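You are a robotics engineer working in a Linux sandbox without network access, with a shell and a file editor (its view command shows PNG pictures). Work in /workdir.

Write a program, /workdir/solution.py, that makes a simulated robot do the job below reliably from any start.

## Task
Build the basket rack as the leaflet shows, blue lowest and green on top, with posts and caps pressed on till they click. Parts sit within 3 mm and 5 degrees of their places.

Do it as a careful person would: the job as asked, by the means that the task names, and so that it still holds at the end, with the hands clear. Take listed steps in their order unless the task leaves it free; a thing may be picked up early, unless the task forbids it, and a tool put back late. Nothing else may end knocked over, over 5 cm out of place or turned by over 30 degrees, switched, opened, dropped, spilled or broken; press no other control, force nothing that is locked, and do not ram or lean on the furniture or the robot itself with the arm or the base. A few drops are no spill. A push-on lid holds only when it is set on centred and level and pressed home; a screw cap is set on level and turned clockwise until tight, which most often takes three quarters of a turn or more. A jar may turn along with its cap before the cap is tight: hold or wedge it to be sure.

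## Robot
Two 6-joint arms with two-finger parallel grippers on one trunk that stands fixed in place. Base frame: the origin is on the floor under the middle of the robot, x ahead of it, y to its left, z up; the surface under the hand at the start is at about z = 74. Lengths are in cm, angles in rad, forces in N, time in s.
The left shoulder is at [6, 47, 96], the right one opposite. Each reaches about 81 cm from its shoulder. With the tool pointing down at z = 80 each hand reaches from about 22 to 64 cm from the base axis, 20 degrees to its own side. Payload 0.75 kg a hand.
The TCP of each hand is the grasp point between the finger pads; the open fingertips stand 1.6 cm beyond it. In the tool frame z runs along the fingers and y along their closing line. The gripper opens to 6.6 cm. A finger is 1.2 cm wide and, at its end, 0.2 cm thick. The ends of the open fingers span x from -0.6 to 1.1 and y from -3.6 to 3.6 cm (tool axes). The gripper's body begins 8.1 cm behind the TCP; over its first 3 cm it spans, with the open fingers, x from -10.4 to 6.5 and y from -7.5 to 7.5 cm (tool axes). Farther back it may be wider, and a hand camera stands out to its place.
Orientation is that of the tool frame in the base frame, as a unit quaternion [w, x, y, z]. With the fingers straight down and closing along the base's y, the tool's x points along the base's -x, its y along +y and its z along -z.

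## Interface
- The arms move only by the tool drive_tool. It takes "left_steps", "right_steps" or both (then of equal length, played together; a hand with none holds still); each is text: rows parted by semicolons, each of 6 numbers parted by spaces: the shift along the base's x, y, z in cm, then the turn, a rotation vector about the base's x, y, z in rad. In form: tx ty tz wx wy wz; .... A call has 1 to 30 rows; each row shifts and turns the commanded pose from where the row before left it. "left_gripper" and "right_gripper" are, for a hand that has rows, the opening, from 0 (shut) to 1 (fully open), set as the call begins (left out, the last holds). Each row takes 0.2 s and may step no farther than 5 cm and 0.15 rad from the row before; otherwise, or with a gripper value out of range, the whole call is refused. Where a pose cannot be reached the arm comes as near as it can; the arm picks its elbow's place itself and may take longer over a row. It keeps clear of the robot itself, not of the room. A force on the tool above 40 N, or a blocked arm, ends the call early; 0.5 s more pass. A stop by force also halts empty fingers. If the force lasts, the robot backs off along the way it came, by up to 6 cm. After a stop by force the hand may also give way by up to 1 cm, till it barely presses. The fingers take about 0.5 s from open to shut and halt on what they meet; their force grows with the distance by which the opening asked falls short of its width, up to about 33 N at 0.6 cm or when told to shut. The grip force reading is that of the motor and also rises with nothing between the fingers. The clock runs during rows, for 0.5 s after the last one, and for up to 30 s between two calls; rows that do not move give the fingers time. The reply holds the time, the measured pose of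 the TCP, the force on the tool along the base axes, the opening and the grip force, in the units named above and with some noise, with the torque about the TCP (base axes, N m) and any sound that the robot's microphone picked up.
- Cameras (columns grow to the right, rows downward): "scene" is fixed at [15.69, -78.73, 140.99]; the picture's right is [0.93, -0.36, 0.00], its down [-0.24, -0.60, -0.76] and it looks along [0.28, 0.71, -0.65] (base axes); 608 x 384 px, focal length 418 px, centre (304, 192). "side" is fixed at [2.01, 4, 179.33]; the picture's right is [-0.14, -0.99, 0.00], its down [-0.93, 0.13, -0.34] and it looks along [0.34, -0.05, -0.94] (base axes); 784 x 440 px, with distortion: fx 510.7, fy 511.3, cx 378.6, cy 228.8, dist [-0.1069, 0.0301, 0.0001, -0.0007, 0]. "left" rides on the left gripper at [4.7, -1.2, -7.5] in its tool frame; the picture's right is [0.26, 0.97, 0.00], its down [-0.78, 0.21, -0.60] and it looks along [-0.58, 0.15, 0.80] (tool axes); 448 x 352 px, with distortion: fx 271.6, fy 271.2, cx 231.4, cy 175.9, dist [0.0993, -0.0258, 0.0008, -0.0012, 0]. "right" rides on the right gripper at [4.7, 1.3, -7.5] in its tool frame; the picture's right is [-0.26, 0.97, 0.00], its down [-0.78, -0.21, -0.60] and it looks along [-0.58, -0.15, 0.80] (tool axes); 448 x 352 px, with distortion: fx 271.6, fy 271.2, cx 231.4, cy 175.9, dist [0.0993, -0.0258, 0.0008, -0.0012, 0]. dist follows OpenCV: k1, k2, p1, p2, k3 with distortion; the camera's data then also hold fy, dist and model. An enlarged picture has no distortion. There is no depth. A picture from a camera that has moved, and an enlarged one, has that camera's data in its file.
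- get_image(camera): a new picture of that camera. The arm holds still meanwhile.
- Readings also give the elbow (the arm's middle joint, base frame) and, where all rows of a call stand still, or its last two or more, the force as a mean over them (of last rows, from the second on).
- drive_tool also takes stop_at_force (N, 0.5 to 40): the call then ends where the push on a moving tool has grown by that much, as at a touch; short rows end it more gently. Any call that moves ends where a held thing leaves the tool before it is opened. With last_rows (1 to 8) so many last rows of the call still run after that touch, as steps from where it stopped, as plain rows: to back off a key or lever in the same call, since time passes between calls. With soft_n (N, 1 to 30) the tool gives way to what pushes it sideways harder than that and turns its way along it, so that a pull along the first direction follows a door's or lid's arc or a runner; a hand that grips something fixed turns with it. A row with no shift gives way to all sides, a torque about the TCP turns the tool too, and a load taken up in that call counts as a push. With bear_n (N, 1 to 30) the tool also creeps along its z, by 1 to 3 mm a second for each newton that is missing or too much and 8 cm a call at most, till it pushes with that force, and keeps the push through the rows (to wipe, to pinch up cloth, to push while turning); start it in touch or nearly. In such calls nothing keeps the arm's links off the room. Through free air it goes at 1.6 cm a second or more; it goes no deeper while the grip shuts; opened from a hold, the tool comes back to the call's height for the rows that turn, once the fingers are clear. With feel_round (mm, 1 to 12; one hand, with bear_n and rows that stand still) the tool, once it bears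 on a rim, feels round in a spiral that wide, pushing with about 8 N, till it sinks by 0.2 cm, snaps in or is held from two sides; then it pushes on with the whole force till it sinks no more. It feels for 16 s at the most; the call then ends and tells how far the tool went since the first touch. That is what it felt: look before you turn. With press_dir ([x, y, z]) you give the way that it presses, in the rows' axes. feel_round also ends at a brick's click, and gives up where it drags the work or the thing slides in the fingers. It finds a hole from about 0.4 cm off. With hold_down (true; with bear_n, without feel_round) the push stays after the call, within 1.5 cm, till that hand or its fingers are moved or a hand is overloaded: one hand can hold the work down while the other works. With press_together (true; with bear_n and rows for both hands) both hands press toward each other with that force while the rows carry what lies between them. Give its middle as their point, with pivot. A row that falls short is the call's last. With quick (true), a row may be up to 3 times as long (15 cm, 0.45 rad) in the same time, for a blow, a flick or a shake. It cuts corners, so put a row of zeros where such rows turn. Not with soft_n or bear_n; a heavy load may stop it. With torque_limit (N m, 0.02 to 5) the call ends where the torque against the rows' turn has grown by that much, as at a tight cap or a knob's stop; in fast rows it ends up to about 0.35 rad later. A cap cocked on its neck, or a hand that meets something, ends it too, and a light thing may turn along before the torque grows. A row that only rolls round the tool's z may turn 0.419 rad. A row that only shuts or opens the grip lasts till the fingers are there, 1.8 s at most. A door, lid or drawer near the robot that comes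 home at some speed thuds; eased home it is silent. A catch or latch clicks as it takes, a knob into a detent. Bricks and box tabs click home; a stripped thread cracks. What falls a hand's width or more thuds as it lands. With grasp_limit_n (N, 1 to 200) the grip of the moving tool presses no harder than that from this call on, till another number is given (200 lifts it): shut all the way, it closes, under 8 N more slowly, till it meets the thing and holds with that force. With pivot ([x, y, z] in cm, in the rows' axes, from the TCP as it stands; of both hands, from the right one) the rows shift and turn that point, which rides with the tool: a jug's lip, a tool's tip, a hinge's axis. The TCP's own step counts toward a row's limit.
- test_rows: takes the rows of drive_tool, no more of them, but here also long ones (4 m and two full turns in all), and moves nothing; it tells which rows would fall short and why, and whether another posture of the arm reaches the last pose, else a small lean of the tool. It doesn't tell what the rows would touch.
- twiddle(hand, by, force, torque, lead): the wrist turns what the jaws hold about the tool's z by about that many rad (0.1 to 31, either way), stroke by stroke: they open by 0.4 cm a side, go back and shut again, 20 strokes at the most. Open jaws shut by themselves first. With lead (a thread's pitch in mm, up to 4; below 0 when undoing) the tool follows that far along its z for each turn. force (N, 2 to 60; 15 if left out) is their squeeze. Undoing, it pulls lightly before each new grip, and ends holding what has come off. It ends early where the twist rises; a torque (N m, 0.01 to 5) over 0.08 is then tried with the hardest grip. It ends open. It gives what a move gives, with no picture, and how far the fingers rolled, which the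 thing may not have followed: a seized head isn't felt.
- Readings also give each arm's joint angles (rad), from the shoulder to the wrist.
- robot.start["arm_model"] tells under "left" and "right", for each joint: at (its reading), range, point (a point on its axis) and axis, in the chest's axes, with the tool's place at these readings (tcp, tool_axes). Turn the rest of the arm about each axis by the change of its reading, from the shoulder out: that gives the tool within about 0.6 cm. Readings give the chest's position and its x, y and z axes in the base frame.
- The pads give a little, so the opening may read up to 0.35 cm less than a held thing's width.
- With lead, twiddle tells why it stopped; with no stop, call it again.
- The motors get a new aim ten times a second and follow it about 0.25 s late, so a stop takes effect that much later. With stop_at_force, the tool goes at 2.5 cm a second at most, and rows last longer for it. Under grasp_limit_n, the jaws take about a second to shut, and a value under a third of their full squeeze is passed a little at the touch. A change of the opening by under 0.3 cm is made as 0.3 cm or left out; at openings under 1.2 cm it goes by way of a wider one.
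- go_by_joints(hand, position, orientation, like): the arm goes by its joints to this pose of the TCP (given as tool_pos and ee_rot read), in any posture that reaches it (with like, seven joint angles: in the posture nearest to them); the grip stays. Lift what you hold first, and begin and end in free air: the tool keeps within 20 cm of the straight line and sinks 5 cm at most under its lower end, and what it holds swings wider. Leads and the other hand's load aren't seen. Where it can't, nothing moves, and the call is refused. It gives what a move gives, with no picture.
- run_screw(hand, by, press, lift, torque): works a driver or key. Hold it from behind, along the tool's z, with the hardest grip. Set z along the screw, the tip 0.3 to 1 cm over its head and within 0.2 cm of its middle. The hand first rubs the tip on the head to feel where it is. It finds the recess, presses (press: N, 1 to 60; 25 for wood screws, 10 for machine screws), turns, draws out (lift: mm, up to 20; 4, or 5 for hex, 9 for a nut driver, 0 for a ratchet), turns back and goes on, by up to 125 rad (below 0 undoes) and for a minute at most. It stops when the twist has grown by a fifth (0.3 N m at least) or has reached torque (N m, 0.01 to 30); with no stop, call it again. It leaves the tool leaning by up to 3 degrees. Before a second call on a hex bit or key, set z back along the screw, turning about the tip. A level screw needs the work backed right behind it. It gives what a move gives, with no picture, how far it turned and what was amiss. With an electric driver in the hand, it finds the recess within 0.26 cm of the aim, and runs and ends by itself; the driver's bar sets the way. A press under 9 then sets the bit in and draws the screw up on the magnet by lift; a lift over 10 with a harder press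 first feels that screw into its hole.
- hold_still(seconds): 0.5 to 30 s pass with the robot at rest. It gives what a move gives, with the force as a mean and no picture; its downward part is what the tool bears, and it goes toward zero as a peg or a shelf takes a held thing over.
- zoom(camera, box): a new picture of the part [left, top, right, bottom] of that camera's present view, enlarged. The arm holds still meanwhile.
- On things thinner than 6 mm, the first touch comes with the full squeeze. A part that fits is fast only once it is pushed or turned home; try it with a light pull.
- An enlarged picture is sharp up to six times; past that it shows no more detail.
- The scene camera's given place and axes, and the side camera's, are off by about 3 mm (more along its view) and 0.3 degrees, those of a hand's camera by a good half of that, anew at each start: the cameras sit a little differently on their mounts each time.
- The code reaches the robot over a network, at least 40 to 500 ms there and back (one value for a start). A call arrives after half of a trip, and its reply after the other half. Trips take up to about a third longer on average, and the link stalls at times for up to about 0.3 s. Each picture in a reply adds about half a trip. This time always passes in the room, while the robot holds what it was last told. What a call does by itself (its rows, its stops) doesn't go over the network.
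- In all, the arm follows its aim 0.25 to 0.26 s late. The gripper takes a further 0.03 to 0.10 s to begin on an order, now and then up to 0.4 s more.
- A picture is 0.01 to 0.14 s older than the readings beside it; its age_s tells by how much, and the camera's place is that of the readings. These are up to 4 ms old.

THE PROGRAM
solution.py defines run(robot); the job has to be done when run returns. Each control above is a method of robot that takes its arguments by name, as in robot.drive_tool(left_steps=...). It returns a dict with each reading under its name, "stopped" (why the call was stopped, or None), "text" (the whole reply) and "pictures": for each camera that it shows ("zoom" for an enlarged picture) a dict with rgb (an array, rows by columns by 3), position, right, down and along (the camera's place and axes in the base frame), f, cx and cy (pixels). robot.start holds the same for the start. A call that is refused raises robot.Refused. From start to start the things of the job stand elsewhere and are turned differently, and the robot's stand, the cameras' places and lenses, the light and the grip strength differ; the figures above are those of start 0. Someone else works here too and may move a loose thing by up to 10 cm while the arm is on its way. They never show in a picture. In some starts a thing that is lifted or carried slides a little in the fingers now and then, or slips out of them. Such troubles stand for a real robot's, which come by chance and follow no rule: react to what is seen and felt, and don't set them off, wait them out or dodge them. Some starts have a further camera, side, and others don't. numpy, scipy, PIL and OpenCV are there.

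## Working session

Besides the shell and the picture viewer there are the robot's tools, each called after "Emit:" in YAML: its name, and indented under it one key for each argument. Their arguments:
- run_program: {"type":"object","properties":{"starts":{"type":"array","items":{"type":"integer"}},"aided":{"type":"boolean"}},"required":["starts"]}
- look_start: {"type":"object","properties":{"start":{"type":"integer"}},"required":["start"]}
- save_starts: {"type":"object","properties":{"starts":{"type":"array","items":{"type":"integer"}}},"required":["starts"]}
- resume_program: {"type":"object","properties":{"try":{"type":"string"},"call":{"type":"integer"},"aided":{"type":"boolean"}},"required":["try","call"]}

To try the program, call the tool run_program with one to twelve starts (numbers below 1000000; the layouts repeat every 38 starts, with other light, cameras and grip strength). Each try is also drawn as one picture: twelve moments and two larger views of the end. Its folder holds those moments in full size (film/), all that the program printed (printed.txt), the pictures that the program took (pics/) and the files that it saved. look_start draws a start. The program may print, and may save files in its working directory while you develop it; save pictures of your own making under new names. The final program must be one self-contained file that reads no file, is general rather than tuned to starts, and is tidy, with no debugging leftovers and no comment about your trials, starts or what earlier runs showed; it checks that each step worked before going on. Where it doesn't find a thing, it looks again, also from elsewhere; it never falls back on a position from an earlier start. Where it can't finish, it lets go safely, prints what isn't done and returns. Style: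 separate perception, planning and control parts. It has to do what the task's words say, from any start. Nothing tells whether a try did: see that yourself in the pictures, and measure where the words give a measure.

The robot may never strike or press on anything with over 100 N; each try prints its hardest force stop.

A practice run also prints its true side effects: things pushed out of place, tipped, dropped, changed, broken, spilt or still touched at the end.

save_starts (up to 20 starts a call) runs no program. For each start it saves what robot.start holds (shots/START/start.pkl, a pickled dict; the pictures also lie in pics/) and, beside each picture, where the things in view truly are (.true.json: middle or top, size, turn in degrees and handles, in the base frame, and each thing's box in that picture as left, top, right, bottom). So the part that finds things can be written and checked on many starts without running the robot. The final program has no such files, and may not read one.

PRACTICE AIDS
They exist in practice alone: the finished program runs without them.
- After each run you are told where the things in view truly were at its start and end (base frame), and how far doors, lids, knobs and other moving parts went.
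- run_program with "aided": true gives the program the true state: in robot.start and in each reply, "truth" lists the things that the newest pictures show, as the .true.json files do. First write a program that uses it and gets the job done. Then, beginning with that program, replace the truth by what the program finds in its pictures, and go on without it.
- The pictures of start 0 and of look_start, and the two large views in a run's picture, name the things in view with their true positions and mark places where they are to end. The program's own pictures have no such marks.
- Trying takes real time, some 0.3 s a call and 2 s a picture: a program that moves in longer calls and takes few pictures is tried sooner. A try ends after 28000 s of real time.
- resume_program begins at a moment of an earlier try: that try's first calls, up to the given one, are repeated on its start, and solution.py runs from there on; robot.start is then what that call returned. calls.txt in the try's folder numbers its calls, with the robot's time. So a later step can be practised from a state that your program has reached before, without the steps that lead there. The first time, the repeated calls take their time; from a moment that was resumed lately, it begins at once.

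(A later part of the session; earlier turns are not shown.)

```bash
cd /workdir && wc -l src/*.py && cat src/g0_task.py
```

```text
   106 src/a0_head.py
    69 src/b0_kin.py
    61 src/b1_model.py
   158 src/c0_shapes.py
   114 src/c1_parts.py
   387 src/d0_vision.py
   153 src/d1_detect.py
    96 src/d2_survey.py
    65 src/d3_eyes.py
   151 src/d4_track.py
   192 src/e0_room.py
   293 src/e1_grasp.py
   174 src/f0_control.py
   550 src/g0_task.py
  2569 total


# =============================================================================
# The job
# =============================================================================

# Postures of the right arm that show the table and bring out its errors; mirrored for the left.
SURVEY_POSTURES = np.array([
    [0.39, 0.08, 1.97, 0.99, 0.38, 1.37], [-0.19, -0.40, 2.14, 0.71, 1.14, 1.57],
    [0.55, 0.22, 1.65, -0.03, 1.94, -0.04], [0.95, -0.03, 1.90, -0.05, 1.24, -0.86],
    [0.17, 0.06, 1.68, -0.46, 1.31, -1.66], [0.82, 0.55, 1.06, -0.59, 1.38, -1.29],
    [0.90, 0.49, 1.36, -0.92, 1.56, -1.77], [1.54, 0.05, 2.20, -1.20, 0.93, -1.60]])
# Height above its seat at which a part first meets the rack.
ENTRY = {"post": PEG_LENGTH, "cap": PEG_LENGTH, "basket": PEG_LENGTH, "divider": 4.2, "cup": 1.45}
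EMPTY = 0.1             # fingers that shut farther than this hold nothing
ATTEMPTS = 6
HANDY, UTMOST = 3.6, 18.0      # costs of a transfer that is taken at once, and of one that is still tried
SEAT_SHIFT, SEAT_TURN = 0.22, math.radians(4.5)     # how far off its seat a part may be
CLICK_FORCE = 35.0


class Builder:
    def __init__(self, robot):
        self.arms = {side: Arm(robot, side) for side in SIDES}
        self.eyes = Eyes(robot, self.arms)
        eyes = [placement.pose()[:3, 3] for placement in self.eyes.fixed.values()]
        self.parking = {side: parking_posture(arm.model, eyes) for side, arm in self.arms.items()}
        self.loose, self.region, self.rack = [], None, Rack(np.eye(4))
        self.holder = self.held = self.hold = self.origin = None
        self.focus = np.array([43, 0, TABLE])       # where the work is going on
        self.prepared = 0                           # the last step for which room has been made
        self.fumbled = []                           # grasps with which the present step has gone wrong
        self.doubted = []                           # places from which a part has seemed to be gone

    # ---- What is where

    @property
    def scene(self):
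        return [*self.loose, *self.rack.seats]

    def parts(self, kind, colour):
        return [body for body in self.loose if (body.kind, body.colour) == (kind, colour)]

    def other(self, arm):
        return next(other for other in self.arms.values() if other is not arm)

    def nearer(self, point):
        return min(self.arms.values(), key=lambda arm: norm(arm.model.shoulder - point))

    def room_among(self, side, bodies, other_q):
        other = self.other(self.arms[side])
        solids = [*((body.shape, body.pose) for body in bodies), *arm_solids(other.model, other_q),
                  (finger_shape(other.opening), other.model.true_tool(other_q))]
        return Room(self.arms[side].model, solids, self.region)

    def room(self, side, *without, stage=None):
        """An arm's room with the other parked: now, or at a later one of the leaflet's steps."""
        bodies = self.scene
        if stage is not None:
            needed = [step[:2] for step in STEPS[stage:]]
            bodies = [body for body in self.loose if (body.kind, body.colour) in needed]
            bodies += [Body(kind, colour, self.rack.pose @ seat)
                       for kind, colour, seats in STEPS[:stage] for seat in seats]
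        return self.room_among(side, [body for body in bodies if body not in without],
                               self.parking[self.other(self.arms[side]).side])

    def room_now(self, arm):
        if self.holder:
            self.held.set_pose(self.holder.tool @ self.hold)
        bodies = [body for body in self.scene if not (arm is self.holder and body is self.held)]
        return self.room_among(arm.side, bodies, self.other(arm).q)

    def survey(self):
        for arm in self.arms.values():
            arm.reset_aim()
            arm.follow([np.r_[arm.q[0], PARKED[1:5], arm.q[5]], PARKED, self.parking[arm.side]], rest=1)
        survey = Survey()
        for name in self.eyes.fixed:
            survey.add(self.eyes.look(name), trusted=True)
        for side, arm in self.arms.items():
            for q in SURVEY_POSTURES:
                arm.follow([q * arm.model.signs], rest=1)
                survey.add(self.eyes.look(side))
            arm.follow([self.parking[side]])
        survey.review()
        self.loose = survey.bodies
        for body in self.loose:
            body.set_pose(body.pose)
        if not self.loose:
            raise Setback("no parts show")
        self.region = Region(self.loose)
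        if missing_from(self.loose):
            self.take_stock()
        self.rack.move(choose_site(self.region, [body for body in self.loose if body.colour != "blue"]))

    def check_on(self, arm, body):
        """Fits a loose body anew as the arm sees it; a setback if it isn't there."""
        views = self.eyes.look_at([body], self.scene, [arm.side, *self.eyes.fixed])
        if refit_resting(views, body, self.scene, arm.side)[0] <= BORNE_OUT:
            raise Setback(f"the {body.kind} isn't where it was")

    def check_around(self):
        """A setback if any loose part seems to have left its place."""
        views = [self.eyes.look(name).frozen() for name in self.eyes.lenses]
        for body in vanished(views, [body for body in self.loose if body is not self.held], self.scene):
            if not any(norm(body.middle - place) < 1 for place in self.doubted):
                self.focus = body.middle
                self.doubted.append(body.middle)
                raise Setback(f"a {body.kind} seems to have been moved")

    def views_of(self, spot, steepness):
        """Views of the surroundings of a spot, by the nearer hand and the fixed cameras."""
        arm = self.nearer(spot)
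        self.park(self.other(arm))
        self.watch(arm, spot, 30.0, steepness)
        around = spot + block((-17, 17), (-17, 17), (TABLE - spot[2], 5))
        return [view.frozen() for view in (self.eyes.look(arm.side),
                                           *(self.eyes.look(name, around) for name in self.eyes.fixed))]

    def take_stock(self):
        """Checks the parts round the focus, and searches farther and farther for any that are gone."""
        if self.rack.seats and not any(
                find_rack(self.views_of(self.rack.top_tier()[0].middle, steepness), self.rack, self.loose)
                for steepness in (1.0, 0.6)):
            raise Setback("the rack doesn't show")
        first = np.r_[self.focus[:2], TABLE]
        grid = np.array(list(itertools.product((28, 43, 58), np.arange(-52, 53, 21), [TABLE])), float)
        spots = [first, *(body.middle for body in self.rack.top_tier()[:1]),
                 *grid[np.argsort(norm(grid - first, axis=1))]]
        phantoms = []
        for steepness, spot in itertools.product((1.0, 0.6), spots):
            views = self.views_of(spot, steepness)
            for body in list(self.loose):
                if norm(body.middle[:2] - spot[:2]) < 12 + body.shape.radius:
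                    share, count = refit_resting(views, body, self.scene)
                    if share < DOUBTFUL and count >= 12:
                        self.loose.remove(body)
            for body in find_strays(views, self.scene, phantoms):
                both = views[:1] + self.views_of(body.middle, 1.6 - steepness)
                body, sightings = best_fitting(look_alikes(body), slackened(both), self.scene, (8, 4, 2))
                body.set_pose(body.pose)
                real = consensus([s.view for s in sightings], body, self.scene) > BORNE_OUT
                (self.loose if real else phantoms).append(body)
            if not missing_from(self.scene):
                return
        print("Not found:", ", ".join(f"{colour} {kind}" for kind, colour in missing_from(self.scene)))

    def measure_held(self, focus):
        """Finds how the held part sits in the fingers; if it shows poorly, the other hand looks too."""
        arm, body = self.holder, self.held
        if arm.opening < EMPTY:
            raise Setback(f"the {body.kind} has slipped out")
        for steepness in (None, 0.5, 0.85):
            if steepness and not self.watch(self.other(arm), focus + 3 * UP, 26.0, steepness):
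                break
            body.set_pose(arm.tool @ self.hold)
            views = self.eyes.look_at([body, *self.rack.top_tier()], self.scene, self.eyes.lenses, focus)
            body.set_pose(arm.tool @ self.hold)
            part_share, rack_share = fit_with_rack(views, body, held_placements(body, arm.tool),
                                                   self.rack, self.scene, arm.side)
            if min(part_share, rack_share) > BORNE_OUT:
                break
        if rack_share < DOUBTFUL:
            raise Setback("the rack isn't where it was")
        if part_share < DOUBTFUL:
            raise Setback(f"the {body.kind} doesn't show in the fingers")
        self.hold = inverse(arm.tool) @ body.pose

    def inspect(self, body, seat):
        """Checks by sight that a loose body sits in its seat; a setback if it doesn't."""
        middle = frame(body.shape.middle)
        for steepness in (None, 0.9, 0.6):
            body.set_pose(self.rack.pose @ seat)
            self.focus = body.middle
            if steepness:
                self.watch(self.nearer(body.middle), body.middle, 24.0, steepness)
            views = self.eyes.look_at([body, *self.rack.top_tier()], self.scene, self.eyes.lenses, body.middle)
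            free = Placement.near(body.pose, [0.3] * 3 + [0.03] * 3, frame(body.middle))
            shares = fit_with_rack(views, body, [free], self.rack, self.scene)
            error = difference(body.pose @ middle, self.rack.pose @ seat @ middle)
            if min(shares) > BORNE_OUT and norm(error[:3]) < SEAT_SHIFT and norm(error[3:]) < SEAT_TURN:
                return
        raise Setback(f"the {body.kind} doesn't sit in its seat")

    # ---- Moves

    def load(self, arm):
        return moved_probes(self.hold, part_probes(self.held.kind)) if arm is self.holder else None

    def travel(self, arm, q, opening=None):
        route = None if q is None else self.room_now(arm).route(arm.q, q, opening or arm.opening, self.load(arm))
        if route is None:
            raise Setback(f"the {arm.side} arm has no clear way")
        arm.follow(route, rest=1, opening=opening)

    def slide(self, arm, pose, pace=0.5):
        q, path = arm.q, []
        way = difference(pose, arm.tool)
        count = math.ceil(norm(way[:3]) / 2.2 + 1e-3)
        for k in range(count):
            q = arm.model.true_joints(nudged(arm.tool, way * (k + 1) / count), q)
            if q is None:
                raise Setback(f"the {arm.side} arm doesn't reach")
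            path.append(q)
        arm.follow(path, pace, rest=1)

    def park(self, arm):
        if np.abs(arm.q - self.parking[arm.side]).max() > 0.1:
            self.travel(arm, self.parking[arm.side])

    def withdraw(self, arm):
        """Draws the hand away from what it is close to."""
        room = self.room_now(arm)

        def clearance(way):
            path = room.straight(arm.tool, shifted(arm.tool, way), 1.5)
            return sum(room.clearance(q, arm.opening) for q in path) if path else -np.inf

        back = -arm.tool[:3, 2]
        ways = [UP] if arm is self.holder else [unit(UP + back), UP, back]
        way = max((STANDOFF * way for way in ways), key=clearance)
        if room.clearance(arm.q, arm.opening, self.load(arm)) < 2 and clearance(way) > -np.inf:
            self.slide(arm, shifted(arm.tool, way))

    def watch(self, arm, target, distance, steepness):
        """Turns an arm's camera on a point, if it can."""
        route = vantage(self.room_now(arm), arm.q, target, distance, steepness)
        if route:
            arm.follow(route, rest=1, opening=FULL_OPENING)
        return bool(route)

    def pick(self, transfer):
        arm, stance, grasp = self.arms[transfer.side], transfer.pick, transfer.grasp
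        body, self.focus = stance.subject, stance.subject.middle
        self.origin = stance
        self.park(self.other(arm))
        self.travel(arm, stance.room.posture(shifted(stance.tool, stance.way)), stance.opening)
        planned = body.pose
        self.check_on(arm, body)
        self.check_around()
        motion = body.pose @ inverse(planned)
        if body.kind in ("post", "cap") and abs(body.pose[2, 2]) > 0.9:
            motion = frame(body.pose[:3, 3] - planned[:3, 3])
        tool = motion @ stance.tool
        if norm(difference(tool, stance.tool) * ERROR_WEIGHTS) > 1.2:
            raise Setback(f"the {body.kind} lies otherwise than was thought")
        self.slide(arm, shifted(tool, 0.25 * UP))
        arm.nudge(tool)
        arm.settle(tool, 0.14, 2)
        arm.grip(0.0)
        width = arm.opening
        if not max(grasp.width - 0.4, EMPTY) < width < grasp.width + 0.1 + 2 * abs(grasp.skew):
            arm.grip(stance.opening)
            raise Setback(f"the fingers shut to {width:.2f} cm on the {body.kind}")
        self.holder, self.held, body.raised = arm, body, True
        self.hold = inverse(arm.tool) @ tool @ inverse(grasp.pose)
        self.slide(arm, shifted(tool, stance.lift))

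    def let_go(self, stance):
        arm = self.holder
        arm.grip(stance.opening)
        self.held.raised = False
        self.holder = self.held = None
        self.slide(arm, shifted(arm.tool, stance.way))

    def set_down(self, stance):
        arm, body = self.holder, self.held
        self.travel(arm, stance.room.posture(shifted(stance.tool, stance.lift)))
        self.focus = stance.tool[:3, 3]
        if stance is not self.origin:
            body.set_pose(arm.tool @ self.hold)
            self.check_around()
        self.slide(arm, shifted(stance.tool, 0.6 * UP))
        if arm.lower(stance.tool, 0.6) > 0.8 and stance is not self.origin:
            raise Setback(f"something is under the {body.kind}")
        body.set_pose(stance.tool @ inverse(stance.grasp.pose))
        self.let_go(stance)
        self.check_on(arm, body)

    def free_hands(self):
        """Brings the arms into free air, and puts a held part back where it was taken from."""
        for arm in self.arms.values():
            arm.call("hold_still", seconds=1.0)
        if self.holder and self.holder.opening < EMPTY:
            self.focus = self.holder.tool[:3, 3]
            self.loose.remove(self.held)
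            self.holder = self.held = None
        for arm in self.arms.values():
            self.withdraw(arm)
            arm.reset_aim()
        if self.holder:
            focus = self.focus
            self.set_down(self.origin)
            self.focus = focus

    # ---- Seating a part

    def seated_tool(self, stance, seat):
        """The tool pose that puts the held part on its seat, nearest to the planned one."""
        kind = self.held.kind
        pose = self.rack.pose @ seat
        if kind in ("post", "cap"):
            turn = inverse(pose) @ stance.tool @ self.hold
            pose = pose @ turn_z(math.atan2(turn[1, 0] - turn[0, 1], turn[0, 0] + turn[1, 1]))
        elif pose[:3, 0] @ stance.part_pose[:3, 0] < 0:
            pose = pose @ turn_z(math.pi)
        tool = pose @ inverse(self.hold)
        if norm(difference(tool, stance.tool) * ERROR_WEIGHTS) > 4:
            raise Setback(f"the {kind} or the rack has shifted too far")
        return tool

    def align(self, stance, seat, offset, tolerance):
        """Brings the held part to an offset from its seat, by sight; gives the seated tool pose."""
        arm = self.holder
        for _ in range(4):
            self.measure_held((self.rack.pose @ seat)[:3, 3])
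            tool = self.seated_tool(stance, seat)
            error = norm(difference(shifted(tool, offset), arm.tool) * ERROR_WEIGHTS)
            if error > 0.5:
                self.slide(arm, shifted(tool, offset + 0.2 * UP), 0.3)
            arm.settle(shifted(tool, offset), tolerance)
            if error < 2.5 * tolerance:
                break
        return tool

    def seat_held(self, stance, seat):
        arm, body = self.holder, self.held
        kind, entry = body.kind, ENTRY[body.kind]
        clicks, fine = kind in ("post", "cap"), kind in ("divider", "cup")
        self.focus = stance.part_pose[:3, 3]
        self.travel(arm, stance.room.posture(shifted(stance.tool, stance.lift)))
        if kind != "post" or stance.tool[2, 0] < -0.3:      # else the hand's own camera sees enough
            self.watch(self.other(arm), self.focus + 3 * UP, 28.0, 0.6)
        if not fine:
            self.slide(arm, shifted(stance.tool, (entry + 1.5) * UP))
        if kind == "cup":
            outward = -stance.part_pose[:3, 1]
            self.align(stance, seat, 1.4 * outward + 5.8 * UP, 1.0)
            self.align(stance, seat, 0.7 * outward + (entry + 0.6) * UP, 0.2)
        for attempt in range(ATTEMPTS):
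            heard = arm.clicks
            if attempt == 2:
                self.watch(self.other(arm), self.focus + UP, 22.0, 0.4)
            tool = self.align(stance, seat, (entry + 0.4) * UP, 0.06 if fine else 0.1)
            if arm.lower(shifted(tool, (entry - 0.7) * UP), 0.4 if fine else 0.6) < 0.3:
                if not fine:
                    break
                self.measure_held((self.rack.pose @ seat)[:3, 3])
                tool = self.seated_tool(stance, seat)
                if norm(difference(tool, arm.tool) * (1, 1, 0, 6, 6, 6)) < 0.35:
                    break
            self.slide(arm, shifted(arm.tool, 1.5 * UP), 0.3)
        else:
            raise Setback(f"the {kind} doesn't go into its seat")
        if kind == "cup":
            arm.lower(shifted(tool, 0.3 * UP), 0.8)
            arm.settle(shifted(tool, 0.25 * UP), 0.08, 2)
        arm.lower(tool, 0.8)
        if clicks and arm.clicks == heard and not arm.press(CLICK_FORCE):
            raise Setback(f"the {kind} doesn't click")
        if kind in ("basket", "divider"):
            arm.press(5.0)
        body.set_pose(self.rack.pose @ seat)
        if clicks:
            self.count_in(body, seat)
        self.let_go(stance)
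        if not clicks:
            self.inspect(body, seat)
            self.count_in(body, seat)

    def count_in(self, body, seat):
        self.loose.remove(body)
        self.rack.add(body, seat)

    # ---- Choosing what to do

    def seats_for(self, body):
        """The number of the step that a loose body is for, and the seats on its side of the rack."""
        vacant = [(stage, seat) for stage, (kind, colour, seats) in enumerate(STEPS)
                  if (kind, colour) == (body.kind, body.colour) for seat in self.rack.vacant(seats)]
        sides = [(self.rack.pose @ seat)[1, 3] > self.rack.pose[1, 3] for _, seat in vacant]
        rank = sum(other.middle[1] < body.middle[1] for other in self.parts(body.kind, body.colour))
        own = [item for item, side in zip(vacant, sides) if side == sorted(sides)[rank]]
        return own[0][0], [seat for stage, seat in own if stage == own[0][0]]

    def grasps(self, kind, far=False):
        """The grasps on a kind of part; those like one that has just failed cost more."""
        return [grasp._replace(cost=grasp.cost + sum(norm(grasp.pose[:3, :3] - failed.pose[:3, :3]) < 0.2
                                                     for failed in self.fumbled))
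                for grasp in grasps_of(kind) + far_grasps_of(kind) * far]

    def serves(self, body, pose, limit=HANDY - 1):
        """Whether a body could go straight from a pose to its seat when its turn comes."""
        stage, seats = self.seats_for(body)
        if stage == self.rack.stage():
            stage, seats = None, [self.rack.farthest(seats)]
        return bool(plan_transfer(lambda side, _: self.room(side, body, stage=stage), [Body(body.kind, body.colour, pose)],
                                  [self.rack.pose @ seat for seat in seats], limit))

    def set_aside(self, body, anywhere=True, leave=False):
        """Moves a body to a free spot that serves it, or else anywhere; tells whether it could.

        With leave, its present place has to end up free.
        """
        others = [other for other in self.scene if leave or other is not body]
        shoulders = [arm.model.shoulder for arm in self.arms.values()]
        spots = list(free_spots(self.region, self.rack.pose, body, others, shoulders))
        grasps = self.grasps(body.kind, far=True)
        fallback = plan_transfer(self.room, [body], sum(spots[:12], []), UTMOST, grasps)
        if fallback is None:
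            return False
        serving = filter(None, ([pose for pose in spot if self.serves(body, pose)] for spot in spots))
        transfers = (plan_transfer(self.room, [body], poses, fallback.cost + 2.5, grasps) for poses in serving)
        transfer = next(filter(None, transfers), fallback if anywhere else None)
        if transfer:
            self.pick(transfer)
            self.set_down(transfer.place)
        return transfer is not None

    def blockers(self, body):
        """The fewest loose bodies that have to go for a hand to get at a body."""
        def opens_way(gone):
            return pick_cost(lambda side, _: self.room(side, body, *gone), body, UTMOST) < UTMOST

        gone = sorted((other for other in self.loose if other is not body),
                      key=lambda other: norm(other.middle - body.middle) - other.shape.radius)[:6]
        if not opens_way(gone):
            return []
        for other in sorted(gone, key=lambda other: -other.shape.radius):
            rest = [item for item in gone if item is not other]
            gone = rest if opens_way(rest) else gone
        return gone

    def fetch(self, bodies, goal):
        """Picks up one of the bodies in a grasp that suits the goal pose; gives the stance there."""
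        def plan(bodies, limit):
            return plan_transfer(self.room, bodies, [goal], limit, self.grasps(bodies[0].kind))

        if not bodies:
            raise Setback("the part is missing")
        for _ in range(5):
            transfer = plan(bodies, HANDY)
            bodies = sorted(bodies, key=lambda body: 0 if transfer else pick_cost(self.room, body, HANDY))
            if transfer is None and self.set_aside(bodies[0], anywhere=False):
                transfer = plan(bodies[:1], UTMOST)
            transfer = transfer or plan(bodies, UTMOST)
            if transfer:
                self.pick(transfer)
                return transfer.place
            movable = itertools.chain(bodies, itertools.chain.from_iterable(map(self.blockers, bodies)))
            if not any(self.set_aside(body, leave=True) for body in movable):
                break
        raise Setback(f"no grasp on the {bodies[0].kind} is in reach")

    def in_the_way(self, body):
        """Whether a body lies where the rack is to stand, or will never again be as easy to reach."""
        stage = self.rack.stage()
        if stage == 0 and body.colour != "blue" and footprint_gap(self.rack.pose, body) < SITE_MARGIN - 0.3:
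            return True
        if body.kind == "basket":
            return False
        later = UTMOST
        for k in range(stage, 1 + max(k for k, step in enumerate(STEPS) if step[0] == body.kind)):
            later = pick_cost(functools.partial(self.room, stage=k + 1), body, later)
            if later < HANDY:
                return False
        return pick_cost(self.room, body, later - 0.5) < later - 0.5

    def make_room(self):
        """Clears the way for the next step, and passes parts across while the rack is still low."""
        pending = list(filter(self.in_the_way, self.loose))
        while moved := next(filter(self.set_aside, pending), None):
            pending.remove(moved)
        if self.rack.stage() == 1:
            for body in self.parts("cap", "white") + self.parts("cup", "yellow"):
                if not self.serves(body, body.pose, HANDY + 1):
                    self.set_aside(body, anywhere=False)
        self.prepared = self.rack.stage()

    def set_base(self):
        self.make_room()
        stance = self.fetch(self.parts("basket", "blue"), self.rack.pose)
        blue = self.held
        self.set_down(stance)
        self.rack.move(blue.pose)
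        self.count_in(blue, np.eye(4))

    def mount(self):
        """Puts the next part on the rack; of several seats, the farthest comes first."""
        if self.prepared < self.rack.stage():
            self.make_room()
        kind, colour, seats = STEPS[self.rack.stage()]
        seat = self.rack.farthest(self.rack.vacant(seats))
        bodies = self.parts(kind, colour)
        meant = [body for body in bodies if any(seat is own for own in self.seats_for(body)[1])]
        self.seat_held(self.fetch(meant or bodies, self.rack.pose @ seat), seat)

    def finish(self):
        """Inspects the divider and the cups once more; any that has shifted is mounted again."""
        while self.rack.stage() < len(STEPS):
            self.mount()
        for body, seat in list(self.rack.seats.items()):
            if body.kind in ("divider", "cup"):
                del self.rack.seats[body]
                self.loose.append(body)
                self.inspect(body, seat)
                self.count_in(body, seat)

    def insist(self, step):
        """Does a step; after a setback, takes stock and tries again."""
        self.fumbled, self.origin = [], None
        for attempt in range(ATTEMPTS):
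            try:
                if attempt:
                    self.free_hands()
                    self.take_stock()
                return step()
            except Setback as setback:
                print(f"Setback: {setback}")
                if self.origin:
                    self.fumbled.append(self.origin.grasp)
        raise Setback("too many setbacks")

    def stand_clear(self):
        """Puts down what is held and parks the arms, as far as that can be done."""
        for step in (self.free_hands, *(functools.partial(self.park, arm) for arm in self.arms.values())):
            try:
                step()
            except Setback as setback:
                print(f"Setback: {setback}")

    def build(self):
        self.survey()
        self.insist(self.set_base)
        while self.rack.stage() < len(STEPS):
            self.insist(self.mount)
        self.insist(self.finish)


def run(robot):
    builder = Builder(robot)
    try:
        builder.build()
        print("The rack is built.")
    except Setback as setback:
        left = [f"{len(builder.rack.vacant(seats))} x {colour} {kind}" for kind, colour, seats in STEPS
                if builder.rack.vacant(seats)]
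        print(f"Given up: {setback}. Not mounted: {', '.join(left)}.")
    finally:
        builder.stand_clear()
```

```bash
cd /workdir && cat src/f0_control.py
```

```text
# =============================================================================
# Control
# =============================================================================

COMPLIANCE = np.array([4.0, 3.6, 3.2, 8.0, 5.5, 45.0]) * 1e-3      # rad per N m
LEAST_REVERSAL = np.array([0.8, 5.0, 1.5, 2.0, 2.0, 3.0]) * 1e-3   # not worth turning a joint back for
ERROR_WEIGHTS = np.array([1, 1, 0.5, 6, 6, 6])
HARD_PUSH = 24.0        # N; beyond it, shoulder and elbow must both work against their friction


class Setback(Exception):
    """A step didn't go as planned."""


class Arm:
    """Moves one arm along paths of true joint angles, allowing for its sag and friction."""

    def __init__(self, robot, side):
        self.robot, self.side = robot, side
        self.model = ArmModel(side, robot.start)
        self.clicks = 0
        self.bias = np.array([0, 0, 0.005, 0, 0, 0])    # by how much the joints sag less than reckoned
        self.note(robot.start)
        self.guess_aim()

    def note(self, reply):
        def reading(name):
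            return np.asarray(reply[f"{self.side}_{name}"], float)
        q = self.model.from_readings(reading("joint angles"))
        rest = reading("tool_pos") - self.model.tool(q)[:3, 3]
        self.read_q = q + np.clip(np.linalg.pinv(self.model.jacobian(q)[:3]) @ rest, -1e-3, 1e-3)
        self.opening = float(reading("opening"))
        self.force = reading("mean force" if f"{self.side}_mean force" in reply else "force")
        self.clicks += sum(line.count("snap") + line.count("click")
                           for line in reply["text"].splitlines() if line.startswith("heard"))
        self.reply = reply

    @property
    def q(self):
        return self.read_q + self.model.offsets(self.read_q)

    @property
    def tool(self):
        return self.model.true_tool(self.q)

    def sag(self, q):
        """How far the joints give under the arm's weight and the tool's downward push."""
        return COMPLIANCE * (self.model.gravity(q) + self.push / 100 * self.model.jacobian(q)[2]) - self.bias

    def friction(self, q):
        """How far an aim has to be ahead of its joint to move it."""
        return 1e-3 * (np.array([2.0, 10.0, 3.0, 2.0, 4.5, 3.0])
                       + np.array([0, 1.3, 1.3, 0, 0, 0]) * np.abs(self.model.gravity(q)))

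    def guess_aim(self):
        """Takes the commanded pose to be what holds the arm where it is, without friction."""
        self.push = 0.0
        self.lead = np.zeros(6)         # how far each motor's aim is ahead of its joint, sag apart
        self.aim = self.model.tool(self.read_q - self.sag(self.read_q))

    def call(self, control, **arguments):
        try:
            self.note(getattr(self.robot, control)(**arguments))
        except self.robot.Refused as refusal:
            self.guess_aim()
            raise Setback(f"the {self.side} arm refused: {refusal}") from None
        if self.reply["stopped"]:
            self.guess_aim()
            raise Setback(f"the {self.side} arm was stopped: {self.reply['stopped']}")
        aim = self.model.joints(self.aim, self.read_q)
        if aim is not None:
            self.lead = aim + self.sag(self.read_q) - self.read_q

    def reset_aim(self):
        """Learns the commanded pose anew by giving one outright; in free air only."""
        self.guess_aim()
        turn = rotation_vector(self.aim[:3, :3])
        quaternion = np.r_[math.cos(norm(turn) / 2), math.sin(norm(turn) / 2) * unit(turn)]
        self.call("go_by_joints", hand=self.side, position=self.aim[:3, 3].tolist(),
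                  orientation=quaternion.tolist())

    def send(self, aims, opening=None, **options):
        """Plays the tool poses as rows."""
        if opening is not None:
            options[f"{self.side}_gripper"] = opening / FULL_OPENING
        for first in range(0, len(aims), 30):
            rows = []
            for aim in aims[first:first + 30]:
                row = np.round(difference(aim, self.aim), 5)
                self.aim = nudged(self.aim, row)
                rows.append(" ".join(f"{value:.5f}" for value in row))
            self.call("drive_tool", **{f"{self.side}_steps": "; ".join(rows)}, **options)

    def follow(self, path, pace=1.0, rest=0, opening=None, **options):
        """Moves through the true joint angles of a path, at a share of the top speed."""
        q, lead, aims = self.read_q, self.lead, []
        start = q - self.sag(q) + lead
        for waypoint in path:
            goal = waypoint - self.model.offsets(waypoint)
            travel = goal - q
            lead = np.where(np.abs(travel) > 1e-3, np.sign(travel) * self.friction(goal), lead)
            end = goal - self.sag(goal) + lead
            aims += self.rows_between(start, end, pace)
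            q, start = goal, end
        self.send(aims + aims[-1:] * rest, opening, **options)

    def rows_between(self, start, end, pace):
        for count in itertools.count(1):
            poses = [self.model.tool(start + (end - start) * k / count) for k in range(count + 1)]
            steps = np.array([difference(b, a) for a, b in zip(poses, poses[1:])])
            if max(norm(steps[:, :3], axis=1).max() / 4.8, norm(steps[:, 3:], axis=1).max() / 0.145) <= pace:
                return poses[1:]

    def nudge(self, pose, push=0.0, reserve=0.006):
        """One correction toward a true pose close by, bearing down with so many newtons.

        A joint that sticks is urged on by no more than the reserve.
        """
        jacobian = self.model.jacobian(self.q) * ERROR_WEIGHTS[:, None]
        error = difference(pose, self.tool) * ERROR_WEIGHTS
        travel = np.linalg.solve(jacobian, error)
        friction = self.friction(self.read_q)
        moving = np.abs(travel) > np.where(travel * self.lead < 0, LEAST_REVERSAL, 7e-4)
        travel = np.linalg.lstsq(jacobian * moving, error, rcond=None)[0]
        way = np.sign(travel) * moving
        lead = np.where(moving, way * np.maximum(way * self.lead, 0.95 * friction), self.lead)
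        if push > HARD_PUSH:
            lead[1:3] = -np.sign(jacobian[2, 1:3]) * friction[1:3]
        start = self.read_q - self.sag(self.read_q) + self.lead
        self.push = push
        end = (self.read_q - self.sag(self.read_q) + travel
               + np.clip(lead, -friction - reserve, friction + reserve))
        aims = self.rows_between(start, end, 0.25)
        self.send(aims + aims[-1:] * 2)

    def settle(self, pose, tolerance=0.1, rounds=4):
        """In free air, corrects the aim until the readings put the tool at the true pose."""
        for _ in range(rounds):
            if norm(difference(pose, self.tool) * ERROR_WEIGHTS) < tolerance:
                break
            before = self.read_q
            self.nudge(pose, reserve=0.015)
            travel = self.read_q - before
            surplus = 0.3 * (np.abs(travel) > 0.002) * (self.lead - np.sign(travel) * self.friction(before))
            self.bias, self.lead = self.bias + surplus, self.lead - surplus

    def lower(self, pose, step):
        """Comes down to a pose in steps, till it is there or meets something; gives the height left."""
        stalls = 0
        while True:
            height = self.tool[2, 3] - pose[2, 3]
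            if height < 0.12 or stalls == 2:
                return height
            self.nudge(shifted(pose, max(height - step, 0) * UP))
            gained = height - self.tool[2, 3] + pose[2, 3]
            stalls = stalls + 1 if gained < 0.3 * min(step, height) else 0

    def press(self, limit):
        """Bears down harder and harder till a click is heard, then eases off; tells if it was."""
        pose, clicks, push = self.tool, self.clicks, min(limit, 10)
        for _ in range(math.ceil(limit / 5)):
            pose[2, 3] = self.tool[2, 3] - 0.1
            self.nudge(pose, push)
            if self.clicks > clicks:
                break
            push += min(6 if push < 20 else 3, 0.7 * (limit - norm(self.force)))
        pose[2, 3] = self.tool[2, 3]
        self.nudge(pose)
        return self.clicks > clicks

    def grip(self, opening):
        self.send([self.aim], opening)
```

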